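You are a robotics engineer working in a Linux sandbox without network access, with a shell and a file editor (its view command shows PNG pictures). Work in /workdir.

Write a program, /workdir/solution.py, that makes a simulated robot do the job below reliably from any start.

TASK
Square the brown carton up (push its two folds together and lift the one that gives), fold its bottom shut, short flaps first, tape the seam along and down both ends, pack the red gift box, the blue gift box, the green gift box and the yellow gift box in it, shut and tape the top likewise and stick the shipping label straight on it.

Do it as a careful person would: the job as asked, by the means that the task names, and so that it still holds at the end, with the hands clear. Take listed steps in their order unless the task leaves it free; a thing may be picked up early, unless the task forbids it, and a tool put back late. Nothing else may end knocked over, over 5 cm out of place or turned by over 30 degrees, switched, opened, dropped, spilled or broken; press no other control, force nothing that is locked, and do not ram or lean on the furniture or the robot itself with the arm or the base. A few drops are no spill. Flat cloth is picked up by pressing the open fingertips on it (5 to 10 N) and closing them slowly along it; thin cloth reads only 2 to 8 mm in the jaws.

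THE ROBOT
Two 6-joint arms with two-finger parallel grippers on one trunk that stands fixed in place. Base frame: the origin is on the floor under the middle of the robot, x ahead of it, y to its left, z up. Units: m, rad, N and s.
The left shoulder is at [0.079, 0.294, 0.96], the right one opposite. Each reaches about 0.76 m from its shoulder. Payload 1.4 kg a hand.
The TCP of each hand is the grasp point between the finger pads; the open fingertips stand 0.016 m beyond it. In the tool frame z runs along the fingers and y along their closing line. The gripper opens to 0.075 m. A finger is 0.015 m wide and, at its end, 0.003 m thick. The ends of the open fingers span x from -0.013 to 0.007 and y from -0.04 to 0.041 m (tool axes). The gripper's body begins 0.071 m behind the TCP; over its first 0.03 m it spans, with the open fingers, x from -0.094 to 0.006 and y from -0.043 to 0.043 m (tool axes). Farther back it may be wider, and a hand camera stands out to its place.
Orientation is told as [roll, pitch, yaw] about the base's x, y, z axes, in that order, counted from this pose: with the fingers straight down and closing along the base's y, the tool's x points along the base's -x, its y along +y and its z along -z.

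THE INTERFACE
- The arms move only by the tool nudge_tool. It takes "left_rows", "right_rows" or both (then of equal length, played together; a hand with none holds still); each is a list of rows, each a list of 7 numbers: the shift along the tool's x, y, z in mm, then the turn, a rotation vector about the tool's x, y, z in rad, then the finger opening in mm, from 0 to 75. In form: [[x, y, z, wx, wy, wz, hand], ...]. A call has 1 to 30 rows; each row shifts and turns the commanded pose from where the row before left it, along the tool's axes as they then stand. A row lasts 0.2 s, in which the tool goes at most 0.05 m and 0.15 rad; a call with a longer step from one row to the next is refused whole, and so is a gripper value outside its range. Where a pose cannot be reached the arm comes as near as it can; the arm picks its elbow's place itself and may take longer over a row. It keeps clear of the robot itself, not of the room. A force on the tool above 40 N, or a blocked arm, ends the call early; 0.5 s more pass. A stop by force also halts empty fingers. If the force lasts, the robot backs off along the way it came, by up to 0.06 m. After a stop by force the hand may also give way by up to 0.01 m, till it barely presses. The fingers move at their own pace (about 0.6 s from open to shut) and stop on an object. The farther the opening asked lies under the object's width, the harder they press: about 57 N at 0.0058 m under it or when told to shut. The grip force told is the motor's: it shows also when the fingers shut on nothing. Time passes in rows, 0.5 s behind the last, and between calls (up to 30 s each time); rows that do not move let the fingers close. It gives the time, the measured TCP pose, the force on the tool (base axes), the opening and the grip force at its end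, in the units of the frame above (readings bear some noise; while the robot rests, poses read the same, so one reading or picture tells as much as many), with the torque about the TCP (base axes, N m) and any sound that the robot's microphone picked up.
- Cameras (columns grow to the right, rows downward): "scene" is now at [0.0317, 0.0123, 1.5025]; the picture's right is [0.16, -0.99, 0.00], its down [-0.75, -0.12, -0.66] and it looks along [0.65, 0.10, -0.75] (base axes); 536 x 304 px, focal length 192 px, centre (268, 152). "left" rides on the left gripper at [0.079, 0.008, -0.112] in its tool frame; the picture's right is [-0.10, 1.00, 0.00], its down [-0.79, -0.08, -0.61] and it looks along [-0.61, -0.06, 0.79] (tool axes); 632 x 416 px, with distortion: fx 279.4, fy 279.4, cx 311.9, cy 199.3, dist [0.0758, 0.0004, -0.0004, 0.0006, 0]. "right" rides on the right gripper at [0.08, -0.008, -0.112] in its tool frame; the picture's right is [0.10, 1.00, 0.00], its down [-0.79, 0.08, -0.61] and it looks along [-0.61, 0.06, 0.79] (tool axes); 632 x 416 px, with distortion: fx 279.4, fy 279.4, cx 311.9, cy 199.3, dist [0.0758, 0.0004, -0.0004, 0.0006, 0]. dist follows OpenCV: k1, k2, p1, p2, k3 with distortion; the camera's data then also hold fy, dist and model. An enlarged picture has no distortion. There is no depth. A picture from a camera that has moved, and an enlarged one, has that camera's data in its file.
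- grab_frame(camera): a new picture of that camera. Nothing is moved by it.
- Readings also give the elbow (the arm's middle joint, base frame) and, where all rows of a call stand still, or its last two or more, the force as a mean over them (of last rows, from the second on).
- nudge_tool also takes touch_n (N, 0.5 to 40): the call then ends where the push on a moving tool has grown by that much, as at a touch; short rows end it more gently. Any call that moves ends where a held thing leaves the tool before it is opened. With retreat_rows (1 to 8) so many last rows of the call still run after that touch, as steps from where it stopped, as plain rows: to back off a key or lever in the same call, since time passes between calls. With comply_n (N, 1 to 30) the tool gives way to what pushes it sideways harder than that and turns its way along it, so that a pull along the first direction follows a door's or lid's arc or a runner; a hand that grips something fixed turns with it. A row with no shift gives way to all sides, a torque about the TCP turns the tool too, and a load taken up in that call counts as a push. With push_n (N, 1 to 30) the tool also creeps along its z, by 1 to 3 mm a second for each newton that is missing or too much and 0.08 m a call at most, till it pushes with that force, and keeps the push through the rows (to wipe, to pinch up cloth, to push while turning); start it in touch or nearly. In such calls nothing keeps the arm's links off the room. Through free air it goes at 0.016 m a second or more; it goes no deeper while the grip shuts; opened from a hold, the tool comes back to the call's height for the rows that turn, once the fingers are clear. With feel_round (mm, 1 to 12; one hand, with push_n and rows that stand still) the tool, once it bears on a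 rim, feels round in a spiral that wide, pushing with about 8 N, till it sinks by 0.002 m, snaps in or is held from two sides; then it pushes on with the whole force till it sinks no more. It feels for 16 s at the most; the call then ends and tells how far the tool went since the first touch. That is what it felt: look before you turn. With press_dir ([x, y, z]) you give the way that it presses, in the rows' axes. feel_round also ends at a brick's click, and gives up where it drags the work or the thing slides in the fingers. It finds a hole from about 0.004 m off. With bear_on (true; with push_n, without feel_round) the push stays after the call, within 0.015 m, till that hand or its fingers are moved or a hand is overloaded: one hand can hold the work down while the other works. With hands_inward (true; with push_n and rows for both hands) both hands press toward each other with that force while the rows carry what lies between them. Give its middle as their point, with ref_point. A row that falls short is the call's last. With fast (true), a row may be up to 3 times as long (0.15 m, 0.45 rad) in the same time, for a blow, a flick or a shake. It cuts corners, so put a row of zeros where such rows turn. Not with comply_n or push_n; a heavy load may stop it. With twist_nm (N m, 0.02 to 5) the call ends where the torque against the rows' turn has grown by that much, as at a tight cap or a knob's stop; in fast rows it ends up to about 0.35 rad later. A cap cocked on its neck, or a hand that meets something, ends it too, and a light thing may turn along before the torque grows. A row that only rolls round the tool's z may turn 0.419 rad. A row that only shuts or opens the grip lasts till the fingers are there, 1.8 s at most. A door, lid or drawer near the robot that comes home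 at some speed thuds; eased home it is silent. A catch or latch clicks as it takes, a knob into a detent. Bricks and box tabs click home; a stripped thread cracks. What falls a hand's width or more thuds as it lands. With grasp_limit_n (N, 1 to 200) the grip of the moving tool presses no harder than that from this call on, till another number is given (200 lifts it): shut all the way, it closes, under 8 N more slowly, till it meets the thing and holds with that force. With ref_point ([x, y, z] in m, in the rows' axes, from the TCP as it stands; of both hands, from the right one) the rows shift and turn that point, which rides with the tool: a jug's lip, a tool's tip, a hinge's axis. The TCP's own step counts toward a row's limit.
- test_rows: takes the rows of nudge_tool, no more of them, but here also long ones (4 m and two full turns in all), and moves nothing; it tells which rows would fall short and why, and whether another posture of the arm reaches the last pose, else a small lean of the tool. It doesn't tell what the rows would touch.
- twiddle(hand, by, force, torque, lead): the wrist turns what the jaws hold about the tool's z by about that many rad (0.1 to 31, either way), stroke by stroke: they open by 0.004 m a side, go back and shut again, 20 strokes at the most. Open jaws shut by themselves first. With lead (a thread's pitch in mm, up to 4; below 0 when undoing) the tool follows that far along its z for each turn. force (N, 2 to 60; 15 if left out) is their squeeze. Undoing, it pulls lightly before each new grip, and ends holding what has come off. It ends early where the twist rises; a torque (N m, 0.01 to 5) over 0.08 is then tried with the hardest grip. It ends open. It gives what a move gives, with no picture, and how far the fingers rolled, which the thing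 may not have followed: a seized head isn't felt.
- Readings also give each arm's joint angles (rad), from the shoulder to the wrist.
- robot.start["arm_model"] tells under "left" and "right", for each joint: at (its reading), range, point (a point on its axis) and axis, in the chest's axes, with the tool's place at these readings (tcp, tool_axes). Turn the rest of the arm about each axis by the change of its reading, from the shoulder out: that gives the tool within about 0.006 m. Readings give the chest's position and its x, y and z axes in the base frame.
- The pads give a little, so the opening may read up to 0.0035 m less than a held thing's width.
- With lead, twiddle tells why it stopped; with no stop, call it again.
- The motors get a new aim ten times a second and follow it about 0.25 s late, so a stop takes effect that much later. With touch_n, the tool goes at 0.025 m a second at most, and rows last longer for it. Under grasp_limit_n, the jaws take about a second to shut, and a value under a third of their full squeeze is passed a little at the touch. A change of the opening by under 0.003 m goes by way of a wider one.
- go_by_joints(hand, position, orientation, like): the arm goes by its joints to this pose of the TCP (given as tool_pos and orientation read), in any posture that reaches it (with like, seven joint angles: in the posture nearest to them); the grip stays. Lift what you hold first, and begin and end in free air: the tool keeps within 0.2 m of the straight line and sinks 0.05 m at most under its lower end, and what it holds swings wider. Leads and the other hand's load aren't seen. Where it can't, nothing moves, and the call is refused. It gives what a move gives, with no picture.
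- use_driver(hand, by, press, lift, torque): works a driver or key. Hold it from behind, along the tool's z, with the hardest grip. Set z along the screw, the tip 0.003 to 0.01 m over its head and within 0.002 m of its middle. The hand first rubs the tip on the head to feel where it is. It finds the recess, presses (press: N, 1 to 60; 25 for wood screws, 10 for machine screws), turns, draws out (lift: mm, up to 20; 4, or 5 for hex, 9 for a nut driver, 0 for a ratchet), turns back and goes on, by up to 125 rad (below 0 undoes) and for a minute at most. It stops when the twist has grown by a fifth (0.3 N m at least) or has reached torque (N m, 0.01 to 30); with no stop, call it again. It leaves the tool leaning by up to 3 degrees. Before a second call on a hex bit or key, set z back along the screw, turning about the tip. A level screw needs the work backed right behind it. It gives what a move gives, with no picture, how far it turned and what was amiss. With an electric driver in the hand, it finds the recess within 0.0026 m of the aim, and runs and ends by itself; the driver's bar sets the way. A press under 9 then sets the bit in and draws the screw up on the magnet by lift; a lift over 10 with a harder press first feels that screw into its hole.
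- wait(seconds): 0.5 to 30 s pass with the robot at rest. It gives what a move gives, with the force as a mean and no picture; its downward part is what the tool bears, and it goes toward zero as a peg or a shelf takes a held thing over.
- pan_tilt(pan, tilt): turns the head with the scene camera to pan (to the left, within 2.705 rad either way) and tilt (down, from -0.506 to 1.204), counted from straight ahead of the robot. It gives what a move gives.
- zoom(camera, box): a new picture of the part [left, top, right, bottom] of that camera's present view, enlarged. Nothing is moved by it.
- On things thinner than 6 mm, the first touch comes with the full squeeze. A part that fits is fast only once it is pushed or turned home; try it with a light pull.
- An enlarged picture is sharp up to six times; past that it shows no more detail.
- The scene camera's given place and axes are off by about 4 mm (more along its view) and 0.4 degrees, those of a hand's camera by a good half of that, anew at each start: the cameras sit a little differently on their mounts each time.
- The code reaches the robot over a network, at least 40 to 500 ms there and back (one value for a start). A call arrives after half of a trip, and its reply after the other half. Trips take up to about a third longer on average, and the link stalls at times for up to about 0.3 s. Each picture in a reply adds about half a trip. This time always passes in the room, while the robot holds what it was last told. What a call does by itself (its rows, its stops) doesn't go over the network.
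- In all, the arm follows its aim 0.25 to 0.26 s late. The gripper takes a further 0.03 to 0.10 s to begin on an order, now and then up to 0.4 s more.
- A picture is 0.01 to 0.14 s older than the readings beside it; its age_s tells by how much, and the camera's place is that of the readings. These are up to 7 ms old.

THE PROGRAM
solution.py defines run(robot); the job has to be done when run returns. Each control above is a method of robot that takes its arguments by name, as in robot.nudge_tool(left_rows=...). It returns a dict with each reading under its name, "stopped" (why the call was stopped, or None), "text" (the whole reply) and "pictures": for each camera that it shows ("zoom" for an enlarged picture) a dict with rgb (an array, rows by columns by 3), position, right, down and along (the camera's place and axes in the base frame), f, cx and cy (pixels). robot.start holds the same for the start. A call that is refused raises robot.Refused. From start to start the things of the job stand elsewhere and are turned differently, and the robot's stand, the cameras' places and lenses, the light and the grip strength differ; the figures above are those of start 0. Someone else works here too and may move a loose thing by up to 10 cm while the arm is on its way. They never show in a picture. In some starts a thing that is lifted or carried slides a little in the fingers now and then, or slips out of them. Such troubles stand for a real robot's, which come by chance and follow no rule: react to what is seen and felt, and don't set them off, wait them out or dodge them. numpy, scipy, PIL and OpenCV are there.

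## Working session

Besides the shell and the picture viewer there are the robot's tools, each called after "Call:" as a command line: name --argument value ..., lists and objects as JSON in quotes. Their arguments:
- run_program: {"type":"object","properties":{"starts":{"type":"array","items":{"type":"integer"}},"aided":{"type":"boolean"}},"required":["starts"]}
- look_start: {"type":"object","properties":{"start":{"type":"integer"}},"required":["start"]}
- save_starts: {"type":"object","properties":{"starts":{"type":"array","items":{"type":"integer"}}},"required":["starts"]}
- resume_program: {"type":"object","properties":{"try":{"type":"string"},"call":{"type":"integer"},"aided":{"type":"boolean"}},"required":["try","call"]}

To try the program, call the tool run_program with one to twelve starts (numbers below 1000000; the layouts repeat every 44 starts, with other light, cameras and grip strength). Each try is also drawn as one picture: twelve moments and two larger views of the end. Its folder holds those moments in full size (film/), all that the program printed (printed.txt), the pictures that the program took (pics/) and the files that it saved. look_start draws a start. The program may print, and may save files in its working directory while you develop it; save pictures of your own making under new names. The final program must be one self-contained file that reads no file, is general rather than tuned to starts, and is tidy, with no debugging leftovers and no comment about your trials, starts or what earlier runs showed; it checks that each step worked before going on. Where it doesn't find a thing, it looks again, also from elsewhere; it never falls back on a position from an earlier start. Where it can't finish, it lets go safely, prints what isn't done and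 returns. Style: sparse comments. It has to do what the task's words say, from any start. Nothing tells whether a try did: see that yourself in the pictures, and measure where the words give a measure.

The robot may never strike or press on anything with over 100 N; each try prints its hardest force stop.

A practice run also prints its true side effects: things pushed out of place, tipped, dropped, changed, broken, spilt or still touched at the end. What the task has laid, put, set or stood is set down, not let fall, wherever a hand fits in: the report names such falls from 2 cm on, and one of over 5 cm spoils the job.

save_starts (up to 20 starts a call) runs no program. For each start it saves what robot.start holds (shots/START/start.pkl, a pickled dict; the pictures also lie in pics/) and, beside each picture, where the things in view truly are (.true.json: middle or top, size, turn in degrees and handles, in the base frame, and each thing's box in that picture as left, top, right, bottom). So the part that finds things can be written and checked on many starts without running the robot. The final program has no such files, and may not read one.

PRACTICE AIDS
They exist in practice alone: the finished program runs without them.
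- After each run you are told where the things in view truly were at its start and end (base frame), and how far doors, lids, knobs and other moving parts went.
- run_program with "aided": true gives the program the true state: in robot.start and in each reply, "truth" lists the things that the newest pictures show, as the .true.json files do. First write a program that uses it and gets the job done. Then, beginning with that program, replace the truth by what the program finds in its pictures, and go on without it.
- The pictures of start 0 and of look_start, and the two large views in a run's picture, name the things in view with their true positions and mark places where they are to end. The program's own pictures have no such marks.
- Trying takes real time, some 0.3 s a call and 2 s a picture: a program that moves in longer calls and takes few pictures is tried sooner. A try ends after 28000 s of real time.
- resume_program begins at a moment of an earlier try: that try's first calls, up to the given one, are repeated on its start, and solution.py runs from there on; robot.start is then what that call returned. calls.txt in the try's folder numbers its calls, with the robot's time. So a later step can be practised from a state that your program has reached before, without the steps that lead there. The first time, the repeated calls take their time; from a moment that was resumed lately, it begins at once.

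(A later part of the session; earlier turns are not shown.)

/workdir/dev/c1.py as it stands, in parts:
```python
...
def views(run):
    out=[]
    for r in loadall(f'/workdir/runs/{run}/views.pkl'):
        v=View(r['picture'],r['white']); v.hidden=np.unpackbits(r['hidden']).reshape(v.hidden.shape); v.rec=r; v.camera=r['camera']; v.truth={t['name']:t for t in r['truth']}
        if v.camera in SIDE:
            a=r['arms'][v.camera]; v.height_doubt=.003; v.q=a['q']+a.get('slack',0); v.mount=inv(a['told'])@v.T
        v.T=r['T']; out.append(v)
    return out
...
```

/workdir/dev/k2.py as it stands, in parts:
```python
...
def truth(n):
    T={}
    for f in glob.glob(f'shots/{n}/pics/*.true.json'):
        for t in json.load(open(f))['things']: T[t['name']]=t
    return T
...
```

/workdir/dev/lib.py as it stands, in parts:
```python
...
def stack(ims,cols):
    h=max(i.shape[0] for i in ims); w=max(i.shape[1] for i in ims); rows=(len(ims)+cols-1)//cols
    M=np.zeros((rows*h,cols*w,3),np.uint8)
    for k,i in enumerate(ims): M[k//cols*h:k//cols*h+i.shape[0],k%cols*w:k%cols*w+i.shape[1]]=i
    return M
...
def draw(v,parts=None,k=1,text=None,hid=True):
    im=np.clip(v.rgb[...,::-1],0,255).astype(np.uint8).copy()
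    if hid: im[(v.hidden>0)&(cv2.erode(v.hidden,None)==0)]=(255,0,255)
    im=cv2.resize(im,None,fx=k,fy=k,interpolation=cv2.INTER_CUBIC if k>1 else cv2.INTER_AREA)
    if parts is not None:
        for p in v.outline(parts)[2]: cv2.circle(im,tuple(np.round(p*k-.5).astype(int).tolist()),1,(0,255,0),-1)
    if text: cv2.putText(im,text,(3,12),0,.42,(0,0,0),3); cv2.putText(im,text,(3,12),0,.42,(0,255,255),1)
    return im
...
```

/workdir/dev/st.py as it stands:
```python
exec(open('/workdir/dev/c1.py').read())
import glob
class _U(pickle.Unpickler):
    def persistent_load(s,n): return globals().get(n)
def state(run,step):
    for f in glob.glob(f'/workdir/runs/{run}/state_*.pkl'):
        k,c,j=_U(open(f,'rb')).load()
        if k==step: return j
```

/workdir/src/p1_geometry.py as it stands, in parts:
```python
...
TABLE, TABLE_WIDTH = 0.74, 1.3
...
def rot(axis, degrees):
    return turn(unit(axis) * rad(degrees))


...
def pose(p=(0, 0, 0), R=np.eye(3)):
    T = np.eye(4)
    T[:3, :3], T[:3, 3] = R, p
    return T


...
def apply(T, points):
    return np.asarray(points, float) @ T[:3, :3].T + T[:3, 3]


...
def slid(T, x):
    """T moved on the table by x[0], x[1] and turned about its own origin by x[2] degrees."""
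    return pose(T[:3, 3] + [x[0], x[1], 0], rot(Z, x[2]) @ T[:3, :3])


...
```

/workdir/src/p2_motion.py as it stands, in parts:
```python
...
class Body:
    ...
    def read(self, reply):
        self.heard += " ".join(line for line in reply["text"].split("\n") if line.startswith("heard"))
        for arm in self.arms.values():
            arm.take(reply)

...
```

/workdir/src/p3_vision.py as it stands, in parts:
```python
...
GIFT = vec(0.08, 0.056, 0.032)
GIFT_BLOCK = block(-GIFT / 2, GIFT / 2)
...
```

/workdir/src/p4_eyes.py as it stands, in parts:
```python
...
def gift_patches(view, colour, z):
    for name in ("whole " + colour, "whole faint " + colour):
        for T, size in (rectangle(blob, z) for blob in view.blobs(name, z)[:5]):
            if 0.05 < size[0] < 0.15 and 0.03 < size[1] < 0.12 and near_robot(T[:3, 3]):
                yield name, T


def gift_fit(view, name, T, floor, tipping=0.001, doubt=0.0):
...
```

Call:
run_program --starts '[207,173,174,175,178,180,181,182,183,184,185,186]' --aided true

```text
start 207: the program ran to its end; ended at 1153 s after 592 calls; force stops 0; side effects: none; picture: runs/082_start207/film.png
truly, at the start (base frame, m): brown carton middle [0.334, -0.053, 0.742], turned -86.0 degrees; red gift box middle [0.536, -0.063, 0.756], turned -23.0 degrees; brown carton inside top [0.294, -0.056, 0.818], turned -86.0 degrees; blue gift box middle [0.541, 0.184, 0.756], turned 38.0 degrees; green gift box middle [0.462, 0.349, 0.756], turned -125.0 degrees; yellow gift box middle [0.4, 0.182, 0.756], turned 161.0 degrees; shipping label middle [0.62, -0.345, 0.815], turned -72.0 degrees; brown carton left wall middle [0.331, -0.018, 0.748], turned to 2.0 degrees (shut 90.0, open 0.0); brown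 carton left top flap middle [0.411, -0.012, 0.748], turned to 0.0 degrees (shut 90.0, open 0.0); red tape gun middle [0.406, -0.508, 0.769], turned -1.0 degrees; brown carton left bottom flap middle [0.251, -0.024, 0.748], turned to 0.0 degrees (shut 90.0, open 0.0); brown carton front top flap middle [0.417, -0.046, 0.742], turned to 0.0 degrees (shut 90.0, open 0.0); brown carton front bottom flap middle [0.25, -0.059, 0.742], turned to 0.0 degrees (shut 90.0, open 0.0); brown carton right bottom flap middle [0.268, -0.243, 0.744], turned to -0.0 degrees (shut 90.0, open 0.0); brown carton right wall middle [0.348, -0.237, 0.744], turned to 2.0 degrees (shut 90.0, open 0.0); brown carton back bottom flap middle [0.262, -0.209, 0.751], turned to 0.0 degrees (shut 90.0, open 0.0)
truly, at the end (base frame, m): brown carton middle [0.312, 0.05, 0.788], turned 87.0 degrees; red gift box middle [0.416, -0.012, 0.763], turned -180.0 degrees; blue gift box middle [0.271, 0.461, 0.78], turned 95.0 degrees; green gift box middle [0.462, 0.349, 0.756], turned -125.0 degrees; yellow gift box middle [0.546, 0.444, 0.756], turned 0.0 degrees; shipping label middle [0.62, -0.345, 0.815], turned -72.0 degrees; brown carton right top flap middle [0.394, 0.162, 0.867], turned to -0.5 degrees (shut 90.0, open 0.0); brown carton front top flap middle [0.312, 0.05, 0.872], turned to 0.4 degrees (shut 90.0, open 0.0); brown carton right wall middle [0.394, 0.162, 0.788], turned to 87.4 degrees (shut 90.0, open 0.0); brown carton left top flap middle [0.383, -0.063, 0.867], turned to -1.5 degrees (shut 90.0, open 0.0); brown carton back top flap middle [0.465, 0.049, 0.871], turned to -0.1 degrees (shut 90.0, open 0.0)
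truly, parts that move: brown carton left wall turns from 90 (shut) to 0 (open) degrees: 2 at the start, 2 to 135 on the way, 87.4 at the end; brown carton left top flap turns from 90 (shut) to 0 (open) degrees: 0 at the start, -1.5 to 0 on the way, -1.5 at the end; brown carton left bottom flap turns from 90 (shut) to 0 (open) degrees: 0 at the start, 0 to 136.8 on the way, 89.9 at the end; brown carton front top flap turns from 90 (shut) to 0 (open) degrees: 0 at the start, -2.7 to 3 on the way, 0.4 at the end; brown carton front bottom flap turns from 90 (shut) to 0 (open) degrees: 0 at the start, -0.6 to 90.3 on the way, 90.2 at the end; brown carton right bottom flap turns from 90 (shut) to 0 (open) degrees: -0 at the start, -0 to 132.4 on the way, 89.9 at the end; brown carton right wall turns from 90 (shut) to 0 (open) degrees: 2 at the start, 2 to 90.6 on the way, 87.4 at the end; brown carton back bottom flap turns from 90 (shut) to 0 (open) degrees: 0 at the start, 0 to 90.3 on the way, 89.9 at the end
Could not pack the blue gift box: the blue gift box is not to be seen.
Could not pack the blue gift box: the blue gift box is not to be seen.
Could not pack the blue gift box: the blue gift box is not to be seen.
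GAVE UP at 12

start 173: the program ran to its end; ended at 1196 s after 577 calls; force stops 0; side effects: none; picture: runs/082_start173/film.png
truly, at the start (base frame, m): brown carton middle [0.448, 0.123, 0.742], turned -58.0 degrees; red gift box middle [0.609, 0.358, 0.756], turned -95.0 degrees; brown carton inside top [0.414, 0.102, 0.818], turned -58.0 degrees; blue gift box middle [0.451, 0.372, 0.756], turned 172.0 degrees; green gift box middle [0.34, 0.33, 0.756], turned -30.0 degrees; yellow gift box middle [0.485, 0.53, 0.756], turned -180.0 degrees; shipping label middle [0.664, -0.173, 0.815], turned -67.0 degrees; brown carton left bottom flap middle [0.361, 0.11, 0.748], turned to 0.0 degrees (shut 90.0, open 0.0); brown carton front bottom flap middle [0.377, 0.078, 0.742], turned to 0.0 degrees (shut 90.0, open 0.0); brown carton back bottom flap middle [0.457, -0.048, 0.751], turned to 0.0 degrees (shut 90.0, open 0.0); brown carton left wall middle [0.429, 0.153, 0.748], turned to 2.0 degrees (shut 90.0, open 0.0); brown carton back wall middle [0.528, -0.003, 0.751], turned to 178.0 degrees (shut 90.0, open 0.0); brown carton left top flap middle [0.496, 0.196, 0.748], turned to 0.0 degrees (shut 90.0, open 0.0); brown carton front top flap middle [0.519, 0.168, 0.742], turned to 0.0 degrees (shut 90.0, open 0.0); brown carton back top flap middle [0.599, 0.041, 0.751], turned to 0.0 degrees (shut 90.0, open 0.0)
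truly, at the end (base frame, m): brown carton middle [0.384, 0.078, 0.787], turned 20.0 degrees; yellow gift box middle [0.427, 0.046, 0.762], turned 111.0 degrees; shipping label middle [0.422, -0.019, 0.835], turned -69.0 degrees
truly, parts that move: brown carton left bottom flap turns from 90 (shut) to 0 (open) degrees: 0 at the start, 0 to 132.5 on the way, 89.7 at the end; brown carton front bottom flap turns from 90 (shut) to 0 (open) degrees: 0 at the start, 0 to 90.3 on the way, 90 at the end; brown carton back bottom flap turns from 90 (shut) to 0 (open) degrees: 0 at the start, 0 to 90.3 on the way, 90 at the end; brown carton left wall turns from 90 (shut) to 0 (open) degrees: 2 at the start, 2 to 135 on the way, 88.9 at the end; brown carton back wall turns from 90 (shut) to 0 (open) degrees: 178 at the start, 45 to 178 on the way, 91.1 at the end; brown carton left top flap turns from 90 (shut) to 0 (open) degrees: 0 at the start, -1.8 to 120.4 on the way, 89.9 at the end; brown carton front top flap turns from 90 (shut) to 0 (open) degrees: 0 at the start, -3.2 to 90.3 on the way, 90.2 at the end; brown carton back top flap turns from 90 (shut) to 0 (open) degrees: 0 at the start, -2.4 to 90.3 on the way, 90.1 at the end

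start 174: the program ran to its end; ended at 1206 s after 592 calls; force stops 0; side effects: none; picture: runs/082_start174/film.png
truly, at the start (base frame, m): brown carton middle [0.3, -0.018, 0.742], turned -82.0 degrees; red gift box middle [0.289, 0.243, 0.756], turned -114.0 degrees; brown carton inside top [0.261, -0.023, 0.818], turned -82.0 degrees; blue gift box middle [0.496, 0.281, 0.756], turned -117.0 degrees; green gift box middle [0.506, 0.154, 0.756], turned -60.0 degrees; yellow gift box middle [0.327, 0.464, 0.756], turned -114.0 degrees; shipping label middle [0.598, -0.265, 0.815], turned -117.0 degrees; brown carton back wall middle [0.322, -0.166, 0.751], turned to 178.0 degrees (shut 90.0, open 0.0); brown carton left wall middle [0.295, 0.017, 0.748], turned to 2.0 degrees (shut 90.0, open 0.0); brown carton front top flap middle [0.383, -0.006, 0.742], turned to 0.0 degrees (shut 90.0, open 0.0); brown carton back top flap middle [0.405, -0.154, 0.751], turned to 0.0 degrees (shut 90.0, open 0.0); brown carton left top flap middle [0.374, 0.028, 0.748], turned to 0.0 degrees (shut 90.0, open 0.0); brown carton front bottom flap middle [0.217, -0.03, 0.742], turned to 0.0 degrees (shut 90.0, open 0.0); brown carton back bottom flap middle [0.239, -0.178, 0.751], turned to 0.0 degrees (shut 90.0, open 0.0); brown carton left bottom flap middle [0.216, 0.005, 0.748], turned to 0.0 degrees (shut 90.0, open 0.0); label feeder middle [0.621, -0.277, 0.777], turned -117.0 degrees
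truly, at the end (base frame, m): brown carton middle [0.362, 0.076, 0.787], turned 21.0 degrees; yellow gift box middle [0.407, 0.049, 0.763], turned 112.0 degrees; shipping label middle [0.399, -0.02, 0.835], turned -69.0 degrees; red tape gun middle [0.423, -0.457, 0.769], turned -9.0 degrees
truly, parts that move: brown carton back wall turns from 90 (shut) to 0 (open) degrees: 178 at the start, 45 to 178 on the way, 91.3 at the end; brown carton left wall turns from 90 (shut) to 0 (open) degrees: 2 at the start, 2 to 135 on the way, 88.7 at the end; brown carton front top flap turns from 90 (shut) to 0 (open) degrees: 0 at the start, -3 to 90.3 on the way, 90.2 at the end; brown carton back top flap turns from 90 (shut) to 0 (open) degrees: 0 at the start, -1.5 to 90.3 on the way, 90.2 at the end; brown carton left top flap turns from 90 (shut) to 0 (open) degrees: 0 at the start, -2.3 to 120.5 on the way, 89.9 at the end; brown carton front bottom flap turns from 90 (shut) to 0 (open) degrees: 0 at the start, -0.5 to 90.3 on the way, 90 at the end; brown carton back bottom flap turns from 90 (shut) to 0 (open) degrees: 0 at the start, 0 to 90.3 on the way, 90 at the end; brown carton left bottom flap turns from 90 (shut) to 0 (open) degrees: 0 at the start, 0 to 132 on the way, 89.7 at the end

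start 175: the program ran to its end; ended at 1439 s after 586 calls; force stops 0; side effects: none; picture: runs/082_start175/film.png
truly, at the start (base frame, m): brown carton middle [0.41, 0.085, 0.742], turned -90.0 degrees; red gift box middle [0.327, 0.241, 0.756], turned 86.0 degrees; brown carton inside top [0.37, 0.085, 0.818], turned -90.0 degrees; blue gift box middle [0.322, 0.452, 0.756], turned -112.0 degrees; green gift box middle [0.617, 0.278, 0.756], turned 123.0 degrees; yellow gift box middle [0.64, 0.14, 0.756], turned -163.0 degrees; shipping label middle [0.63, -0.27, 0.815], turned -90.0 degrees; brown carton back bottom flap middle [0.326, -0.065, 0.751], turned to 0.0 degrees (shut 90.0, open 0.0); brown carton back wall middle [0.41, -0.065, 0.751], turned to 178.0 degrees (shut 90.0, open 0.0); brown carton front bottom flap middle [0.326, 0.085, 0.742], turned to 0.0 degrees (shut 90.0, open 0.0); brown carton left bottom flap middle [0.33, 0.12, 0.748], turned to 0.0 degrees (shut 90.0, open 0.0); brown carton left wall middle [0.41, 0.12, 0.748], turned to 2.0 degrees (shut 90.0, open 0.0); brown carton back top flap middle [0.494, -0.065, 0.751], turned to 0.0 degrees (shut 90.0, open 0.0); brown carton left top flap middle [0.49, 0.12, 0.748], turned to 0.0 degrees (shut 90.0, open 0.0); brown carton front top flap middle [0.494, 0.085, 0.742], turned to 0.0 degrees (shut 90.0, open 0.0); red tape gun middle [0.434, -0.381, 0.769], turned 10.0 degrees
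truly, at the end (base frame, m): brown carton middle [0.363, 0.08, 0.787], turned 21.0 degrees; yellow gift box middle [0.4, 0.047, 0.762], turned -69.0 degrees; shipping label middle [0.399, -0.014, 0.835], turned -69.0 degrees; red tape gun middle [0.441, -0.382, 0.769], turned 10.0 degrees
truly, parts that move: brown carton back bottom flap turns from 90 (shut) to 0 (open) degrees: 0 at the start, -1.4 to 90.3 on the way, 90 at the end; brown carton back wall turns from 90 (shut) to 0 (open) degrees: 178 at the start, 45 to 178 on the way, 89.8 at the end; brown carton front bottom flap turns from 90 (shut) to 0 (open) degrees: 0 at the start, -1 to 90.3 on the way, 90 at the end; brown carton left bottom flap turns from 90 (shut) to 0 (open) degrees: 0 at the start, 0 to 143 on the way, 89.7 at the end; brown carton left wall turns from 90 (shut) to 0 (open) degrees: 2 at the start, 2 to 135 on the way, 90.2 at the end; brown carton back top flap turns from 90 (shut) to 0 (open) degrees: 0 at the start, -1.5 to 90.3 on the way, 90.3 at the end; brown carton left top flap turns from 90 (shut) to 0 (open) degrees: 0 at the start, -1.8 to 119.4 on the way, 90 at the end; brown carton front top flap turns from 90 (shut) to 0 (open) degrees: 0 at the start, -3.1 to 90.3 on the way, 90.2 at the end

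start 178: the program ran to its end; ended at 1238 s after 615 calls; force stops 0; side effects: none; picture: runs/082_start178/film.png
truly, at the start (base frame, m): brown carton middle [0.36, 0.085, 0.742], turned -90.0 degrees; red gift box middle [0.539, 0.101, 0.756], turned 111.0 degrees; brown carton inside top [0.32, 0.085, 0.818], turned -90.0 degrees; blue gift box middle [0.543, 0.271, 0.756], turned -169.0 degrees; green gift box middle [0.304, 0.26, 0.756], turned -80.0 degrees; yellow gift box middle [0.408, 0.466, 0.756], turned -123.0 degrees; shipping label middle [0.58, -0.27, 0.815], turned -90.0 degrees; red tape gun middle [0.384, -0.381, 0.769], turned 10.0 degrees; brown carton left bottom flap middle [0.28, 0.12, 0.748], turned to 0.0 degrees (shut 90.0, open 0.0); brown carton left wall middle [0.36, 0.12, 0.748], turned to 2.0 degrees (shut 90.0, open 0.0); brown carton front bottom flap middle [0.276, 0.085, 0.742], turned to 0.0 degrees (shut 90.0, open 0.0); brown carton left top flap middle [0.44, 0.12, 0.748], turned to 0.0 degrees (shut 90.0, open 0.0); brown carton front top flap middle [0.444, 0.085, 0.742], turned to 0.0 degrees (shut 90.0, open 0.0); brown carton right bottom flap middle [0.28, -0.1, 0.744], turned to -0.0 degrees (shut 90.0, open 0.0); brown carton right wall middle [0.36, -0.1, 0.744], turned to 2.0 degrees (shut 90.0, open 0.0); label feeder middle [0.606, -0.27, 0.777], turned -90.0 degrees
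truly, at the end (base frame, m): brown carton middle [0.371, 0.07, 0.787], turned 20.0 degrees; yellow gift box middle [0.412, 0.038, 0.762], turned 111.0 degrees; shipping label middle [0.405, -0.025, 0.835], turned -70.0 degrees; red tape gun middle [0.375, -0.381, 0.769], turned 9.0 degrees
truly, parts that move: brown carton left bottom flap turns from 90 (shut) to 0 (open) degrees: 0 at the start, 0 to 138 on the way, 89.7 at the end; brown carton left wall turns from 90 (shut) to 0 (open) degrees: 2 at the start, 2 to 135 on the way, 89.1 at the end; brown carton front bottom flap turns from 90 (shut) to 0 (open) degrees: 0 at the start, -0.8 to 90.3 on the way, 90 at the end; brown carton left top flap turns from 90 (shut) to 0 (open) degrees: 0 at the start, -1.9 to 120.3 on the way, 89.9 at the end; brown carton front top flap turns from 90 (shut) to 0 (open) degrees: 0 at the start, -4 to 90.3 on the way, 90.2 at the end; brown carton right bottom flap turns from 90 (shut) to 0 (open) degrees: -0 at the start, -0 to 131.6 on the way, 89.7 at the end; brown carton right wall turns from 90 (shut) to 0 (open) degrees: 2 at the start, 2 to 135 on the way, 89.1 at the end; brown carton back bottom flap turns from 90 (shut) to 0 (open) degrees: 0 at the start, 0 to 90.3 on the way, 90 at the end

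start 180: the program ran to its end; ended at 1332 s after 618 calls; force stops 0; side effects: none; picture: runs/082_start180/film.png
truly, at the start (base frame, m): brown carton middle [0.445, -0.197, 0.742], turned -109.0 degrees; red gift box middle [0.437, 0.113, 0.756], turned -172.0 degrees; brown carton inside top [0.408, -0.184, 0.818], turned -109.0 degrees; blue gift box middle [0.406, 0.006, 0.756], turned 114.0 degrees; green gift box middle [0.423, 0.337, 0.756], turned 25.0 degrees; yellow gift box middle [0.595, 0.099, 0.756], turned -36.0 degrees; shipping label middle [0.696, -0.387, 0.815], turned -76.0 degrees; brown carton front bottom flap middle [0.366, -0.169, 0.742], turned to 0.0 degrees (shut 90.0, open 0.0); brown carton back bottom flap middle [0.316, -0.31, 0.751], turned to 0.0 degrees (shut 90.0, open 0.0); brown carton left bottom flap middle [0.381, -0.137, 0.748], turned to 0.0 degrees (shut 90.0, open 0.0); brown carton back wall middle [0.395, -0.338, 0.751], turned to 178.0 degrees (shut 90.0, open 0.0); brown carton left wall middle [0.457, -0.164, 0.748], turned to 2.0 degrees (shut 90.0, open 0.0); brown carton front top flap middle [0.524, -0.225, 0.742], turned to 0.0 degrees (shut 90.0, open 0.0); brown carton left top flap middle [0.532, -0.191, 0.748], turned to 0.0 degrees (shut 90.0, open 0.0); brown carton back top flap middle [0.474, -0.366, 0.751], turned to 0.0 degrees (shut 90.0, open 0.0); red tape gun middle [0.44, -0.559, 0.769], turned -8.0 degrees
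truly, at the end (base frame, m): brown carton middle [0.379, 0.073, 0.787], turned 21.0 degrees; yellow gift box middle [0.421, 0.042, 0.762], turned -68.0 degrees; shipping label middle [0.417, -0.024, 0.835], turned -70.0 degrees
truly, parts that move: brown carton front bottom flap turns from 90 (shut) to 0 (open) degrees: 0 at the start, 0 to 90.3 on the way, 90 at the end; brown carton back bottom flap turns from 90 (shut) to 0 (open) degrees: 0 at the start, 0 to 90.3 on the way, 90 at the end; brown carton left bottom flap turns from 90 (shut) to 0 (open) degrees: 0 at the start, 0 to 131.3 on the way, 89.7 at the end; brown carton back wall turns from 90 (shut) to 0 (open) degrees: 178 at the start, 45 to 178 on the way, 91.2 at the end; brown carton left wall turns from 90 (shut) to 0 (open) degrees: 2 at the start, 2 to 135 on the way, 88.8 at the end; brown carton front top flap turns from 90 (shut) to 0 (open) degrees: 0 at the start, -3.4 to 90.3 on the way, 90.2 at the end; brown carton left top flap turns from 90 (shut) to 0 (open) degrees: 0 at the start, -2.2 to 118.7 on the way, 89.9 at the end; brown carton back top flap turns from 90 (shut) to 0 (open) degrees: 0 at the start, -1.5 to 90.3 on the way, 90.2 at the end

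start 181: the program ran to its end; ended at 1404 s after 678 calls; force stops 0; side effects: none; picture: runs/082_start181/film.png
truly, at the start (base frame, m): brown carton middle [0.389, 0.022, 0.742], turned -85.0 degrees; red gift box middle [0.498, 0.183, 0.756], turned 2.0 degrees; brown carton inside top [0.349, 0.019, 0.818], turned -85.0 degrees; blue gift box middle [0.66, 0.092, 0.756], turned -35.0 degrees; green gift box middle [0.607, 0.225, 0.756], turned -79.0 degrees; yellow gift box middle [0.428, 0.386, 0.756], turned 111.0 degrees; shipping label middle [0.634, -0.3, 0.815], turned -62.0 degrees; brown carton back bottom flap middle [0.319, -0.135, 0.751], turned to 0.0 degrees (shut 90.0, open 0.0); brown carton back wall middle [0.403, -0.127, 0.751], turned to 178.0 degrees (shut 90.0, open 0.0); brown carton front bottom flap middle [0.305, 0.015, 0.742], turned to 0.0 degrees (shut 90.0, open 0.0); brown carton left bottom flap middle [0.306, 0.05, 0.748], turned to 0.0 degrees (shut 90.0, open 0.0); brown carton back top flap middle [0.486, -0.119, 0.751], turned to 0.0 degrees (shut 90.0, open 0.0); brown carton left wall middle [0.386, 0.057, 0.748], turned to 2.0 degrees (shut 90.0, open 0.0); brown carton front top flap middle [0.472, 0.03, 0.742], turned to 0.0 degrees (shut 90.0, open 0.0); brown carton left top flap middle [0.465, 0.065, 0.748], turned to 0.0 degrees (shut 90.0, open 0.0); label feeder middle [0.657, -0.288, 0.777], turned -62.0 degrees
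truly, at the end (base frame, m): brown carton middle [0.376, 0.068, 0.787], turned 20.0 degrees; yellow gift box middle [0.416, 0.034, 0.762], turned -67.0 degrees; shipping label middle [0.413, -0.027, 0.835], turned -70.0 degrees
truly, parts that move: brown carton back bottom flap turns from 90 (shut) to 0 (open) degrees: 0 at the start, -0.2 to 90.3 on the way, 90 at the end; brown carton back wall turns from 90 (shut) to 0 (open) degrees: 178 at the start, 45 to 178 on the way, 92.6 at the end; brown carton front bottom flap turns from 90 (shut) to 0 (open) degrees: 0 at the start, -0.6 to 90.4 on the way, 90 at the end; brown carton left bottom flap turns from 90 (shut) to 0 (open) degrees: 0 at the start, 0 to 135 on the way, 89.7 at the end; brown carton back top flap turns from 90 (shut) to 0 (open) degrees: 0 at the start, -1.4 to 90.3 on the way, 90.3 at the end; brown carton left wall turns from 90 (shut) to 0 (open) degrees: 2 at the start, 2 to 135 on the way, 87.4 at the end; brown carton front top flap turns from 90 (shut) to 0 (open) degrees: 0 at the start, -3.7 to 90.3 on the way, 90.2 at the end; brown carton left top flap turns from 90 (shut) to 0 (open) degrees: 0 at the start, -2.2 to 118.5 on the way, 90 at the end
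Could not tape the top: the tape does not take hold.

start 182: the program ran to its end; ended at 1615 s after 786 calls; force stops 0; side effects: none; picture: runs/082_start182/film.png
truly, at the start (base frame, m): brown carton middle [0.51, -0.059, 0.742], turned -96.0 degrees; red gift box middle [0.704, 0.236, 0.756], turned 98.0 degrees; brown carton inside top [0.471, -0.055, 0.818], turned -96.0 degrees; blue gift box middle [0.517, 0.252, 0.756], turned 7.0 degrees; green gift box middle [0.398, 0.277, 0.756], turned -151.0 degrees; yellow gift box middle [0.704, 0.116, 0.756], turned -66.0 degrees; shipping label middle [0.696, -0.305, 0.815], turned -81.0 degrees; brown carton right bottom flap middle [0.41, -0.234, 0.744], turned to -0.0 degrees (shut 90.0, open 0.0); brown carton back bottom flap middle [0.41, -0.199, 0.751], turned to 0.0 degrees (shut 90.0, open 0.0); brown carton right wall middle [0.489, -0.243, 0.744], turned to 2.0 degrees (shut 90.0, open 0.0); brown carton back wall middle [0.493, -0.208, 0.751], turned to 178.0 degrees (shut 90.0, open 0.0); red tape gun middle [0.6, -0.51, 0.769], turned 17.0 degrees; brown carton right top flap middle [0.569, -0.252, 0.744], turned to -0.0 degrees (shut 90.0, open 0.0)
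truly, at the end (base frame, m): brown carton middle [0.386, 0.064, 0.787], turned 21.0 degrees; yellow gift box middle [0.428, 0.029, 0.762], turned 112.0 degrees; shipping label middle [0.423, -0.03, 0.835], turned -68.0 degrees
truly, parts that move: brown carton right bottom flap turns from 90 (shut) to 0 (open) degrees: -0 at the start, -0 to 136.5 on the way, 89.7 at the end; brown carton back bottom flap turns from 90 (shut) to 0 (open) degrees: 0 at the start, 0 to 90.3 on the way, 90 at the end; brown carton right wall turns from 90 (shut) to 0 (open) degrees: 2 at the start, 2 to 135 on the way, 89.2 at the end; brown carton back wall turns from 90 (shut) to 0 (open) degrees: 178 at the start, 45 to 178 on the way, 90.8 at the end; brown carton right top flap turns from 90 (shut) to 0 (open) degrees: -0 at the start, -0 to 123.6 on the way, 89.9 at the end; brown carton left bottom flap turns from 90 (shut) to 0 (open) degrees: 0 at the start, 0 to 135.8 on the way, 89.7 at the end; brown carton front bottom flap turns from 90 (shut) to 0 (open) degrees: 0 at the start, -0.6 to 90.3 on the way, 90 at the end; brown carton left wall turns from 90 (shut) to 0 (open) degrees: 2 at the start, 2 to 135 on the way, 89.2 at the end
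Could not tape the bottom: the right hand cannot reach its work.
Could not tape the bottom: the tape is not pressed on and cut at the near end.
Could not tape the top: the right hand cannot reach its work.

start 183: the program ran to its end; ended at 1313 s after 603 calls; force stops 0; side effects: none; picture: runs/082_start183/film.png
truly, at the start (base frame, m): brown carton middle [0.519, 0.055, 0.742], turned -85.0 degrees; red gift box middle [0.336, 0.184, 0.756], turned -10.0 degrees; brown carton inside top [0.48, 0.051, 0.818], turned -85.0 degrees; blue gift box middle [0.485, 0.227, 0.756], turned 105.0 degrees; green gift box middle [0.333, 0.368, 0.756], turned 75.0 degrees; yellow gift box middle [0.601, 0.262, 0.756], turned 77.0 degrees; brown carton back bottom flap middle [0.449, -0.102, 0.751], turned to 0.0 degrees (shut 90.0, open 0.0); brown carton front bottom flap middle [0.436, 0.047, 0.742], turned to 0.0 degrees (shut 90.0, open 0.0); brown carton left bottom flap middle [0.437, 0.083, 0.748], turned to 0.0 degrees (shut 90.0, open 0.0); brown carton back wall middle [0.533, -0.094, 0.751], turned to 178.0 degrees (shut 90.0, open 0.0); brown carton left wall middle [0.516, 0.09, 0.748], turned to 2.0 degrees (shut 90.0, open 0.0); red tape gun middle [0.416, -0.368, 0.769], turned 11.0 degrees; brown carton back top flap middle [0.616, -0.087, 0.751], turned to 0.0 degrees (shut 90.0, open 0.0); brown carton front top flap middle [0.603, 0.062, 0.742], turned to 0.0 degrees (shut 90.0, open 0.0); brown carton left top flap middle [0.596, 0.097, 0.748], turned to 0.0 degrees (shut 90.0, open 0.0)
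truly, at the end (base frame, m): brown carton middle [0.376, 0.071, 0.787], turned 20.0 degrees; yellow gift box middle [0.417, 0.038, 0.762], turned -68.0 degrees; shipping label middle [0.41, -0.027, 0.835], turned -70.0 degrees; red tape gun middle [0.413, -0.369, 0.769], turned 10.0 degrees
truly, parts that move: brown carton back bottom flap turns from 90 (shut) to 0 (open) degrees: 0 at the start, -1.1 to 90.3 on the way, 90 at the end; brown carton front bottom flap turns from 90 (shut) to 0 (open) degrees: 0 at the start, -1.5 to 90 on the way, 90 at the end; brown carton left bottom flap turns from 90 (shut) to 0 (open) degrees: 0 at the start, 0 to 135 on the way, 89.7 at the end; brown carton back wall turns from 90 (shut) to 0 (open) degrees: 178 at the start, 45 to 178 on the way, 92.6 at the end; brown carton left wall turns from 90 (shut) to 0 (open) degrees: 2 at the start, 2 to 135 on the way, 87.4 at the end; brown carton back top flap turns from 90 (shut) to 0 (open) degrees: 0 at the start, -1.7 to 90.3 on the way, 90.2 at the end; brown carton front top flap turns from 90 (shut) to 0 (open) degrees: 0 at the start, -4 to 90.3 on the way, 90.2 at the end; brown carton left top flap turns from 90 (shut) to 0 (open) degrees: 0 at the start, -2 to 121.2 on the way, 89.9 at the end

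start 184: the program ran to its end; ended at 1256 s after 570 calls; force stops 0; side effects: none; picture: runs/082_start184/film.png
truly, at the start (base frame, m): brown carton middle [0.41, 0.085, 0.742], turned -90.0 degrees; red gift box middle [0.436, 0.294, 0.756], turned -61.0 degrees; brown carton inside top [0.37, 0.085, 0.818], turned -90.0 degrees; blue gift box middle [0.623, 0.241, 0.756], turned 27.0 degrees; green gift box middle [0.397, 0.485, 0.756], turned 129.0 degrees; yellow gift box middle [0.533, 0.367, 0.756], turned -2.0 degrees; shipping label middle [0.63, -0.27, 0.815], turned -90.0 degrees; brown carton back bottom flap middle [0.326, -0.065, 0.751], turned to 0.0 degrees (shut 90.0, open 0.0); brown carton front bottom flap middle [0.326, 0.085, 0.742], turned to 0.0 degrees (shut 90.0, open 0.0); brown carton left bottom flap middle [0.33, 0.12, 0.748], turned to 0.0 degrees (shut 90.0, open 0.0); brown carton back wall middle [0.41, -0.065, 0.751], turned to 178.0 degrees (shut 90.0, open 0.0); brown carton left wall middle [0.41, 0.12, 0.748], turned to 2.0 degrees (shut 90.0, open 0.0); brown carton back top flap middle [0.494, -0.065, 0.751], turned to 0.0 degrees (shut 90.0, open 0.0); brown carton front top flap middle [0.494, 0.085, 0.742], turned to 0.0 degrees (shut 90.0, open 0.0); brown carton left top flap middle [0.49, 0.12, 0.748], turned to 0.0 degrees (shut 90.0, open 0.0); red tape gun middle [0.434, -0.381, 0.769], turned 10.0 degrees
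truly, at the end (base frame, m): brown carton middle [0.373, 0.073, 0.787], turned 21.0 degrees; yellow gift box middle [0.413, 0.043, 0.762], turned 115.0 degrees; shipping label middle [0.407, -0.023, 0.835], turned -69.0 degrees; red tape gun middle [0.436, -0.387, 0.769], turned 9.0 degrees
truly, parts that move: brown carton back bottom flap turns from 90 (shut) to 0 (open) degrees: 0 at the start, 0 to 90.3 on the way, 90 at the end; brown carton front bottom flap turns from 90 (shut) to 0 (open) degrees: 0 at the start, 0 to 90.3 on the way, 90 at the end; brown carton left bottom flap turns from 90 (shut) to 0 (open) degrees: 0 at the start, 0 to 136.7 on the way, 89.7 at the end; brown carton back wall turns from 90 (shut) to 0 (open) degrees: 178 at the start, 45 to 178 on the way, 89.7 at the end; brown carton left wall turns from 90 (shut) to 0 (open) degrees: 2 at the start, 2 to 135 on the way, 90.3 at the end; brown carton back top flap turns from 90 (shut) to 0 (open) degrees: 0 at the start, -0.1 to 90.3 on the way, 90.2 at the end; brown carton front top flap turns from 90 (shut) to 0 (open) degrees: 0 at the start, -2.2 to 90.3 on the way, 90.2 at the end; brown carton left top flap turns from 90 (shut) to 0 (open) degrees: 0 at the start, -1.9 to 117.9 on the way, 89.9 at the end

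start 185: the program ran to its end; ended at 1282 s after 638 calls; force stops 0; side effects: none; picture: runs/082_start185/film.png
truly, at the start (base frame, m): brown carton middle [0.483, -0.001, 0.742], turned -87.0 degrees; red gift box middle [0.443, 0.246, 0.756], turned -106.0 degrees; brown carton inside top [0.444, -0.003, 0.818], turned -87.0 degrees; blue gift box middle [0.365, 0.346, 0.756], turned -105.0 degrees; green gift box middle [0.62, 0.217, 0.756], turned -6.0 degrees; yellow gift box middle [0.533, 0.431, 0.756], turned 75.0 degrees; shipping label middle [0.68, -0.32, 0.815], turned -90.0 degrees; brown carton front bottom flap middle [0.4, -0.005, 0.742], turned to 0.0 degrees (shut 90.0, open 0.0); brown carton left bottom flap middle [0.402, 0.03, 0.748], turned to 0.0 degrees (shut 90.0, open 0.0); brown carton back bottom flap middle [0.407, -0.155, 0.751], turned to 0.0 degrees (shut 90.0, open 0.0); brown carton left wall middle [0.482, 0.034, 0.748], turned to 2.0 degrees (shut 90.0, open 0.0); brown carton back wall middle [0.491, -0.151, 0.751], turned to 178.0 degrees (shut 90.0, open 0.0); brown carton left top flap middle [0.561, 0.038, 0.748], turned to 0.0 degrees (shut 90.0, open 0.0); brown carton front top flap middle [0.567, 0.003, 0.742], turned to 0.0 degrees (shut 90.0, open 0.0); brown carton back top flap middle [0.574, -0.147, 0.751], turned to 0.0 degrees (shut 90.0, open 0.0)
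truly, at the end (base frame, m): brown carton middle [0.371, 0.074, 0.787], turned 21.0 degrees; yellow gift box middle [0.417, 0.042, 0.763], turned -68.0 degrees; shipping label middle [0.415, -0.02, 0.835], turned -69.0 degrees; red tape gun middle [0.483, -0.431, 0.769], turned 9.0 degrees
truly, parts that move: brown carton front bottom flap turns from 90 (shut) to 0 (open) degrees: 0 at the start, -0.7 to 90 on the way, 90 at the end; brown carton left bottom flap turns from 90 (shut) to 0 (open) degrees: 0 at the start, 0 to 132.9 on the way, 89.7 at the end; brown carton back bottom flap turns from 90 (shut) to 0 (open) degrees: 0 at the start, 0 to 90.3 on the way, 90 at the end; brown carton left wall turns from 90 (shut) to 0 (open) degrees: 2 at the start, 2 to 135 on the way, 87.4 at the end; brown carton back wall turns from 90 (shut) to 0 (open) degrees: 178 at the start, 45 to 178 on the way, 92.6 at the end; brown carton left top flap turns from 90 (shut) to 0 (open) degrees: 0 at the start, -1.5 to 121.7 on the way, 89.9 at the end; brown carton front top flap turns from 90 (shut) to 0 (open) degrees: 0 at the start, -1.5 to 90.3 on the way, 90.2 at the end; brown carton back top flap turns from 90 (shut) to 0 (open) degrees: 0 at the start, -1.6 to 90.3 on the way, 90.2 at the end

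start 186: the program ran to its end; ended at 1175 s after 582 calls; force stops 0; side effects: none; picture: runs/082_start186/film.png
truly, at the start (base frame, m): brown carton middle [0.465, 0.049, 0.742], turned -85.0 degrees; red gift box middle [0.64, 0.0, 0.756], turned -116.0 degrees; brown carton inside top [0.426, 0.046, 0.818], turned -85.0 degrees; blue gift box middle [0.421, 0.474, 0.756], turned -180.0 degrees; green gift box middle [0.504, 0.344, 0.756], turned -174.0 degrees; yellow gift box middle [0.407, 0.236, 0.756], turned -54.0 degrees; shipping label middle [0.691, -0.282, 0.815], turned -110.0 degrees; brown carton left bottom flap middle [0.383, 0.078, 0.748], turned to 0.0 degrees (shut 90.0, open 0.0); red tape gun middle [0.444, -0.427, 0.769], turned -6.0 degrees; brown carton left wall middle [0.463, 0.084, 0.748], turned to 2.0 degrees (shut 90.0, open 0.0); brown carton front bottom flap middle [0.382, 0.042, 0.742], turned to 0.0 degrees (shut 90.0, open 0.0); brown carton left top flap middle [0.542, 0.091, 0.748], turned to 0.0 degrees (shut 90.0, open 0.0); brown carton front top flap middle [0.549, 0.056, 0.742], turned to 0.0 degrees (shut 90.0, open 0.0); brown carton right bottom flap middle [0.401, -0.142, 0.744], turned to -0.0 degrees (shut 90.0, open 0.0); brown carton back bottom flap middle [0.394, -0.107, 0.751], turned to 0.0 degrees (shut 90.0, open 0.0); brown carton right wall middle [0.48, -0.136, 0.744], turned to 2.0 degrees (shut 90.0, open 0.0)
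truly, at the end (base frame, m): brown carton middle [0.368, 0.076, 0.787], turned 21.0 degrees; yellow gift box middle [0.414, 0.046, 0.763], turned 112.0 degrees; shipping label middle [0.411, -0.021, 0.835], turned -69.0 degrees; red tape gun middle [0.444, -0.429, 0.769], turned -6.0 degrees
truly, parts that move: brown carton left bottom flap turns from 90 (shut) to 0 (open) degrees: 0 at the start, 0 to 131 on the way, 89.7 at the end; brown carton left wall turns from 90 (shut) to 0 (open) degrees: 2 at the start, 2 to 135 on the way, 87.8 at the end; brown carton front bottom flap turns from 90 (shut) to 0 (open) degrees: 0 at the start, -0.2 to 90.3 on the way, 90 at the end; brown carton left top flap turns from 90 (shut) to 0 (open) degrees: 0 at the start, -2.4 to 120.2 on the way, 89.9 at the end; brown carton front top flap turns from 90 (shut) to 0 (open) degrees: 0 at the start, -2.2 to 90.3 on the way, 90.2 at the end; brown carton right bottom flap turns from 90 (shut) to 0 (open) degrees: -0 at the start, -0 to 133.5 on the way, 89.7 at the end; brown carton back bottom flap turns from 90 (shut) to 0 (open) degrees: 0 at the start, 0 to 90.3 on the way, 90 at the end; brown carton right wall turns from 90 (shut) to 0 (open) degrees: 2 at the start, 2 to 135 on the way, 87.8 at the end
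```

```bash
cd /workdir; cp solution_079.py solution.py; awk '/^== 11/,0' runs/082_start207/notes.txt | cut -c1-170 | head -60; sed -n '/^== 1 /,/^== 2 /p' runs/082_start207/notes.txt | grep -v "#" | cut -c1-100
```

```text
== 11 pack the red gift box @377 775s
   found red gift box (359 454 756) 1
   found blue gift box (275 454 756) -1
   found green gift box (463 348 756) -36
   found yellow gift box (547 443 756) 89
   box True (381 52 787) 90  (1 1 1 1) | B(381 52 787) y91 t0 w87
 #383 pick:1135 l(344 451 826) e(-4 -3 -3) F(-0 -1 1) w75 B(381 52 787) y91 t0 w87 b[- 90 90 90]
  ## agrees True 6 0 (359 454 756)
 #385 pick:1142 l(350 455 787) e(-1 -3 -2) F(-1 -0 -1) w75 B(381 52 787) y91 t0 w87 b[- 90 90 90]
 #386 pick:1143 l(352 456 787) e(0 -2 -2) F(0 -1 -1) w75 B(381 52 787) y91 t0 w87 b[- 90 90 90]
 #387 pick:1143 l(349 455 787) e(-2 -3 -2) F(0 0 0) w75 B(381 52 787) y91 t0 w87 b[- 90 90 90]
 #388 pick:1144 l(349 456 758) e(-2 -2 -2) F(1 0 -1) w75 B(381 52 787) y91 t0 w87 b[- 90 90 90]
 #389 pick:1147 l(349 456 758) e(-2 -2 -2) F(1 -0 0) w56 B(381 52 787) y91 t0 w87 b[- 90 90 90]
 #390 pick:1150 l(350 457 807) e(-1 -1 -4) F(-0 -1 -4) w56 B(381 52 787) y91 t0 w87 b[- 90 90 90]
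 #391 stow:1225 l(381 1 961) e(-0 0 5) F(2 -2 0) w56 r(65 0 198)t1 B(381 52 787) y91 t0 w87 b[90 - 90 90]
 #393 stow:1228 l(388 2 843) e(-5 1 -3) F(0 -0 -0) w56 r(62 7 79)t2 B(381 52 787) y91 t0 w87 b[90 - 90 90]
 #394 stow:1230 l(416 1 811) e(-4 0 -3) F(-0 1 -2) w56 r(65 33 46)t11 B(381 52 788) y91 t0 w87 b[90 90 90 90]
 #395 stow:1231 l(417 1 771) e(-4 0 -3) F(-1 -1 -2) w56 r(61 30 6)t11 B(386 50 788) y89 t0 w87 b[90 90 90 90]
 #396 stow:1236 l(417 1 771) e(-3 0 -3) F(-1 0 -1) w62 r(61 30 0)t0 B(388 50 788) y88 t0 w87 b[90 90 90 90]
 #397 stow:1237 l(412 10 797) e(-3 -1 -4) F(3 -3 -0) w62 r(61 30 0)t0 B(388 50 788) y88 t0 w87 b[90 90 90 90]
 #398 stow:1238 l(383 3 886) e(2 3 -0) F(-0 0 -2) w40 r(61 30 0)t0 B(388 50 787) y88 t0 w87 b[90 - 90 90]
 #399 stow:1241 l(378 6 958) e(-3 5 2) F(2 -0 0) w75 r(60 30 0)t0 B(388 49 787) y88 t0 w87 b[90 - 90 -]
== 12 pack the blue gift box @400 819s
 #401 park:977 l(345 360 1159) e(-0 -0 -6) F(0 -0 2) w75 B(389 49 788) y88 t0 w87
   found blue gift box (275 454 756) -0
   found green gift box (463 348 756) -36
   found yellow gift box (547 443 756) 90
   box True (389 50 787) 87  (1 1 -0 1) | B(389 49 788) y88 t0 w87
 #406 pick:1135 l(261 451 827) e(-2 -3 -2) F(-0 -0 1) w75 B(389 49 787) y88 t0 w87 b[- 90 90 90]
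  ## agrees True 5 0 (275 454 756)
 #408 pick:1142 l(264 453 788) e(-2 -4 -1) F(-0 -0 1) w75 B(389 49 787) y88 t0 w87 b[- 90 90 90]
 #409 pick:1143 l(268 458 791) e(2 0 1) F(0 0 -1) w75 B(389 49 787) y88 t0 w87 b[- 90 90 90]
 #410 pick:1143 l(264 455 788) e(-2 -3 -1) F(-0 0 -0) w75 B(389 49 787) y88 t0 w87 b[- 90 90 90]
 #411 pick:1144 l(263 454 757) e(-3 -4 -2) F(-0 -0 0) w75 B(389 49 787) y88 t0 w87 b[- 90 90 90]
 #412 pick:1147 l(263 454 757) e(-3 -4 -2) F(0 -1 -0) w56 B(389 49 787) y88 t0 w87 b[- 90 90 90]
 #413 pick:1150 l(265 457 809) e(-0 -1 -2) F(0 0 -3) w56 B(389 49 787) y88 t0 w87 b[- 90 90 90]
   > stopped in row 8 (left hand): the held thing left the tool; the commanded pose is now the measured one
 #416 stow:1225 l(272 463 939) e(4 3 1) F(1 -0 -1) w0 r(60 30 0)t0 B(389 49 787) y88 t0 w87 b[- 90 - -]
 #418 stow:1241 l(388 -3 960) e(2 -2 4) F(-0 -2 1) w74 r(61 30 0)t0 B(388 50 787) y88 t0 w87 b[90 - 90 90]
 #419 park:977 l(345 359 1162) e(-0 -1 -2) F(1 1 2) w74 B(389 49 788) y88 t0 w87
 #434 fell_inside:1252 l(389 46 948) e(1 -3 -5) F(-2 1 1) w74 B(389 50 788) y88 t0 w87 b[- 90 90 90]
 #436 park:977 l(345 360 1162) e(-1 0 -2) F(1 -0 2) w74 B(389 49 788) y88 t0 w87
   found green gift box (463 348 756) -36
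   found yellow gift box (547 443 756) -91
   box True (389 50 787) 87  (1 1 -0 1) | B(389 49 788) y88 t0 w87
 #454 pick:1135 l(264 454 827) e(-2 -4 -2) F(-0 -0 2) w74 B(389 49 787) y88 t0 w87 b[- 90 90 90]
  ## agrees False 60 87 (278 458 756)
 #456 park:977 l(344 362 1160) e(-1 2 -5) F(2 2 1) w74 B(389 49 788) y88 t0 w87
   found blue gift box (255 470 788) 4
   found green gift box (463 348 756) -36
   found yellow gift box (547 442 756) -92
   box True (389 50 787) 87  (1 1 -0 1) | B(389 49 788) y88 t0 w87
   found green gift box (463 348 756) -36
   found yellow gift box (547 443 756) 90
 #477 pick:1135 l(253 467 858) e(-1 -3 -3) F(0 -1 1) w74 B(389 49 787) y88 t0 w87 b[- 90 90 -]
  ## agrees False 28 88 (255 470 788)
 #479 park:977 l(344 361 1162) e(-1 1 -3) F(1 1 2) w74 B(389 49 787) y88 t0 w87
   found green gift box (463 348 756) -36
   found yellow gift box (547 442 756) 88
 #497 pick:1135 l(277 452 856) e(-1 -3 -3) F(1 0 1) w74 B(389 50 787) y88 t0 w87 b[- 90 - 90]
== 1 make room @67 101s
   found red gift box (537 -63 756) 67
   found blue gift box (542 183 756) -53
   found green gift box (463 348 756) -36
   found yellow gift box (401 182 756) 71
   found red gift box (537 -63 756) 67
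   found blue gift box (274 454 756) -1
   found green gift box (463 348 756) -36
   found yellow gift box (401 182 756) 70
   found red gift box (537 -63 756) 67
   found blue gift box (274 454 756) -1
   found green gift box (463 348 756) -36
   found yellow gift box (547 443 756) 90
   found red gift box (513 -38 756) 66
   found blue gift box (275 454 756) -1
   found green gift box (463 348 756) -36
   found yellow gift box (547 443 756) 90
   found red gift box (359 454 756) 1
   found blue gift box (275 454 756) -1
   found green gift box (463 348 756) -36
   found yellow gift box (547 443 756) 90
== 2 square the carton @137 245s
```

```bash
cd /workdir; sed -n 85,135p src/p1_geometry.py; rm -f /tmp/a.png; cat > /tmp/t1.py <<'E'
exec(open('/workdir/dev/st.py').read())
import time
def standing(view,colour):
    fits=[]
    for axis,half in ((X,GIFT[1]/2),(Y,GIFT[0]/2)):
        fits+=[gift_fit(view,name,slid(T,(0,0,a))@pose(R=rot(axis,90)),TABLE) for name,T in gift_patches(view,colour,TABLE+half) for a in (0,45,90,135)]
    return fits
vs=[v for v in views('082_start207') if v.camera=='scene' and 419<v.rec['call']<460 and 'blue gift box' in v.truth and v.focal[0]>400]
ims=[]
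for v in vs:
    t=time.time(); f=sorted(standing(v,'blue'),key=lambda a:-a[1])
    if not f: continue
    print(v.rec['call'],[(np.round(T[:3,3],3),np.round(T[:2,2],2),round(s,2)) for T,s in f[:1]],[round(s,2) for _,s in f[1:6]],round(time.time()-t,1))
    ims.append(draw(v,[apply(f[0][0],GIFT_BLOCK)],1))
print(vs[0].truth['blue gift box'])
cv2.imwrite('/tmp/a.png',stack(ims[:4],2))
E
python3 /tmp/t1.py
```

```text
def apply(T, points):
    return np.asarray(points, float) @ T[:3, :3].T + T[:3, 3]


def shifted(T, d):
    return pose(T[:3, 3] + d, T[:3, :3])


def raised(T, height):
    return shifted(T, max(0.0, height - T[2, 3]) * Z)


def slid(T, x):
    """T moved on the table by x[0], x[1] and turned about its own origin by x[2] degrees."""
    return pose(T[:3, 3] + [x[0], x[1], 0], rot(Z, x[2]) @ T[:3, :3])


def apart(A, B):
    return norm(A[:3, 3] - B[:3, 3]), deg(norm(turn_of(A[:3, :3].T @ B[:3, :3])))


def within(A, B, distance, degrees):
    return bool(np.all(np.less(apart(A, B), (distance, degrees))))


def blend(A, B, s):
    return pose(A[:3, 3] + s * (B[:3, 3] - A[:3, 3]), A[:3, :3] @ turn(turn_of(A[:3, :3].T @ B[:3, :3]) * s))


def block(low, high):
    return np.array(list(itertools.product(*zip(low, high))), float)


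def grid(xs, ys, z=0.0, count=15):
    return np.array([[x, y, z] for x in np.linspace(*xs, count) for y in np.linspace(*ys, count)])


def drum(x, y, radius, low, high):
    return np.array([[x + radius * cos(a), y + radius * sin(a), z] for a in range(0, 360, 15) for z in (low, high)])


def both(f):
    return {side: f(side) for side in SIDE}


# ---------------------------------------------------------------- kinematics

LIMITS = np.array([[-2.583, 3.019], [-1.535, 2.059], [0.45, 3.054], [-1.535, 1.535], [0.035, 3.106], [-2.059, 2.059]])
SHOULDER = both(lambda side: vec(0.06, 0.3 * SIDE[side], 0.96))
FINGERTIP = vec(-0.003, 0, 0.016)

420 [(array([0.273, 0.46 , 0.78 ]), array([1.  , 0.03]), np.float64(0.84))] [np.float64(0.84), np.float64(0.43), np.float64(0.42), np.float64(0.34), np.float64(0.33)] 1.2
423 [(array([0.273, 0.46 , 0.78 ]), array([1.  , 0.03]), np.float64(0.84))] [np.float64(0.84), np.float64(0.43), np.float64(0.42), np.float64(0.33), np.float64(0.33)] 1.2
426 [(array([0.273, 0.461, 0.78 ]), array([1.  , 0.03]), np.float64(0.85))] [np.float64(0.85), np.float64(0.41), np.float64(0.41), np.float64(0.4), np.float64(0.38)] 1.2
431 [(array([0.272, 0.459, 0.78 ]), array([-1.  , -0.09]), np.float64(0.93))] [np.float64(0.91), np.float64(0.89), np.float64(0.89), np.float64(0.56), np.float64(0.55)] 0.9
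437 [(array([0.273, 0.46 , 0.78 ]), array([1.  , 0.03]), np.float64(0.8))] [np.float64(0.8), np.float64(0.43), np.float64(0.43), np.float64(0.32), np.float64(0.32)] 1.3
440 [(array([0.273, 0.46 , 0.78 ]), array([1.  , 0.03]), np.float64(0.85))] [np.float64(0.85), np.float64(0.43), np.float64(0.42), np.float64(0.36), np.float64(0.35)] 1.2
443 [(array([0.273, 0.461, 0.78 ]), array([1.  , 0.03]), np.float64(0.86))] [np.float64(0.85), np.float64(0.41), np.float64(0.41), np.float64(0.41), np.float64(0.38)] 1.3
448 [(array([0.272, 0.459, 0.78 ]), array([-1.  , -0.09]), np.float64(0.98))] [np.float64(0.98), np.float64(0.91), np.float64(0.89), np.float64(0.54), np.float64(0.46)] 1.1
457 [(array([0.272, 0.46 , 0.78 ]), array([1.  , 0.04]), np.float64(0.88))] [np.float64(0.88), np.float64(0.41), np.float64(0.41), np.float64(0.36), np.float64(0.35)] 1.3
{'name': 'blue gift box', 'centre': [0.271, 0.461, 0.78], 'size': [0.056, 0.08, 0.032], 'yaw': 95.0, 'tilt': 90, 'foot_top_z': [0.74, 0.82]}
```

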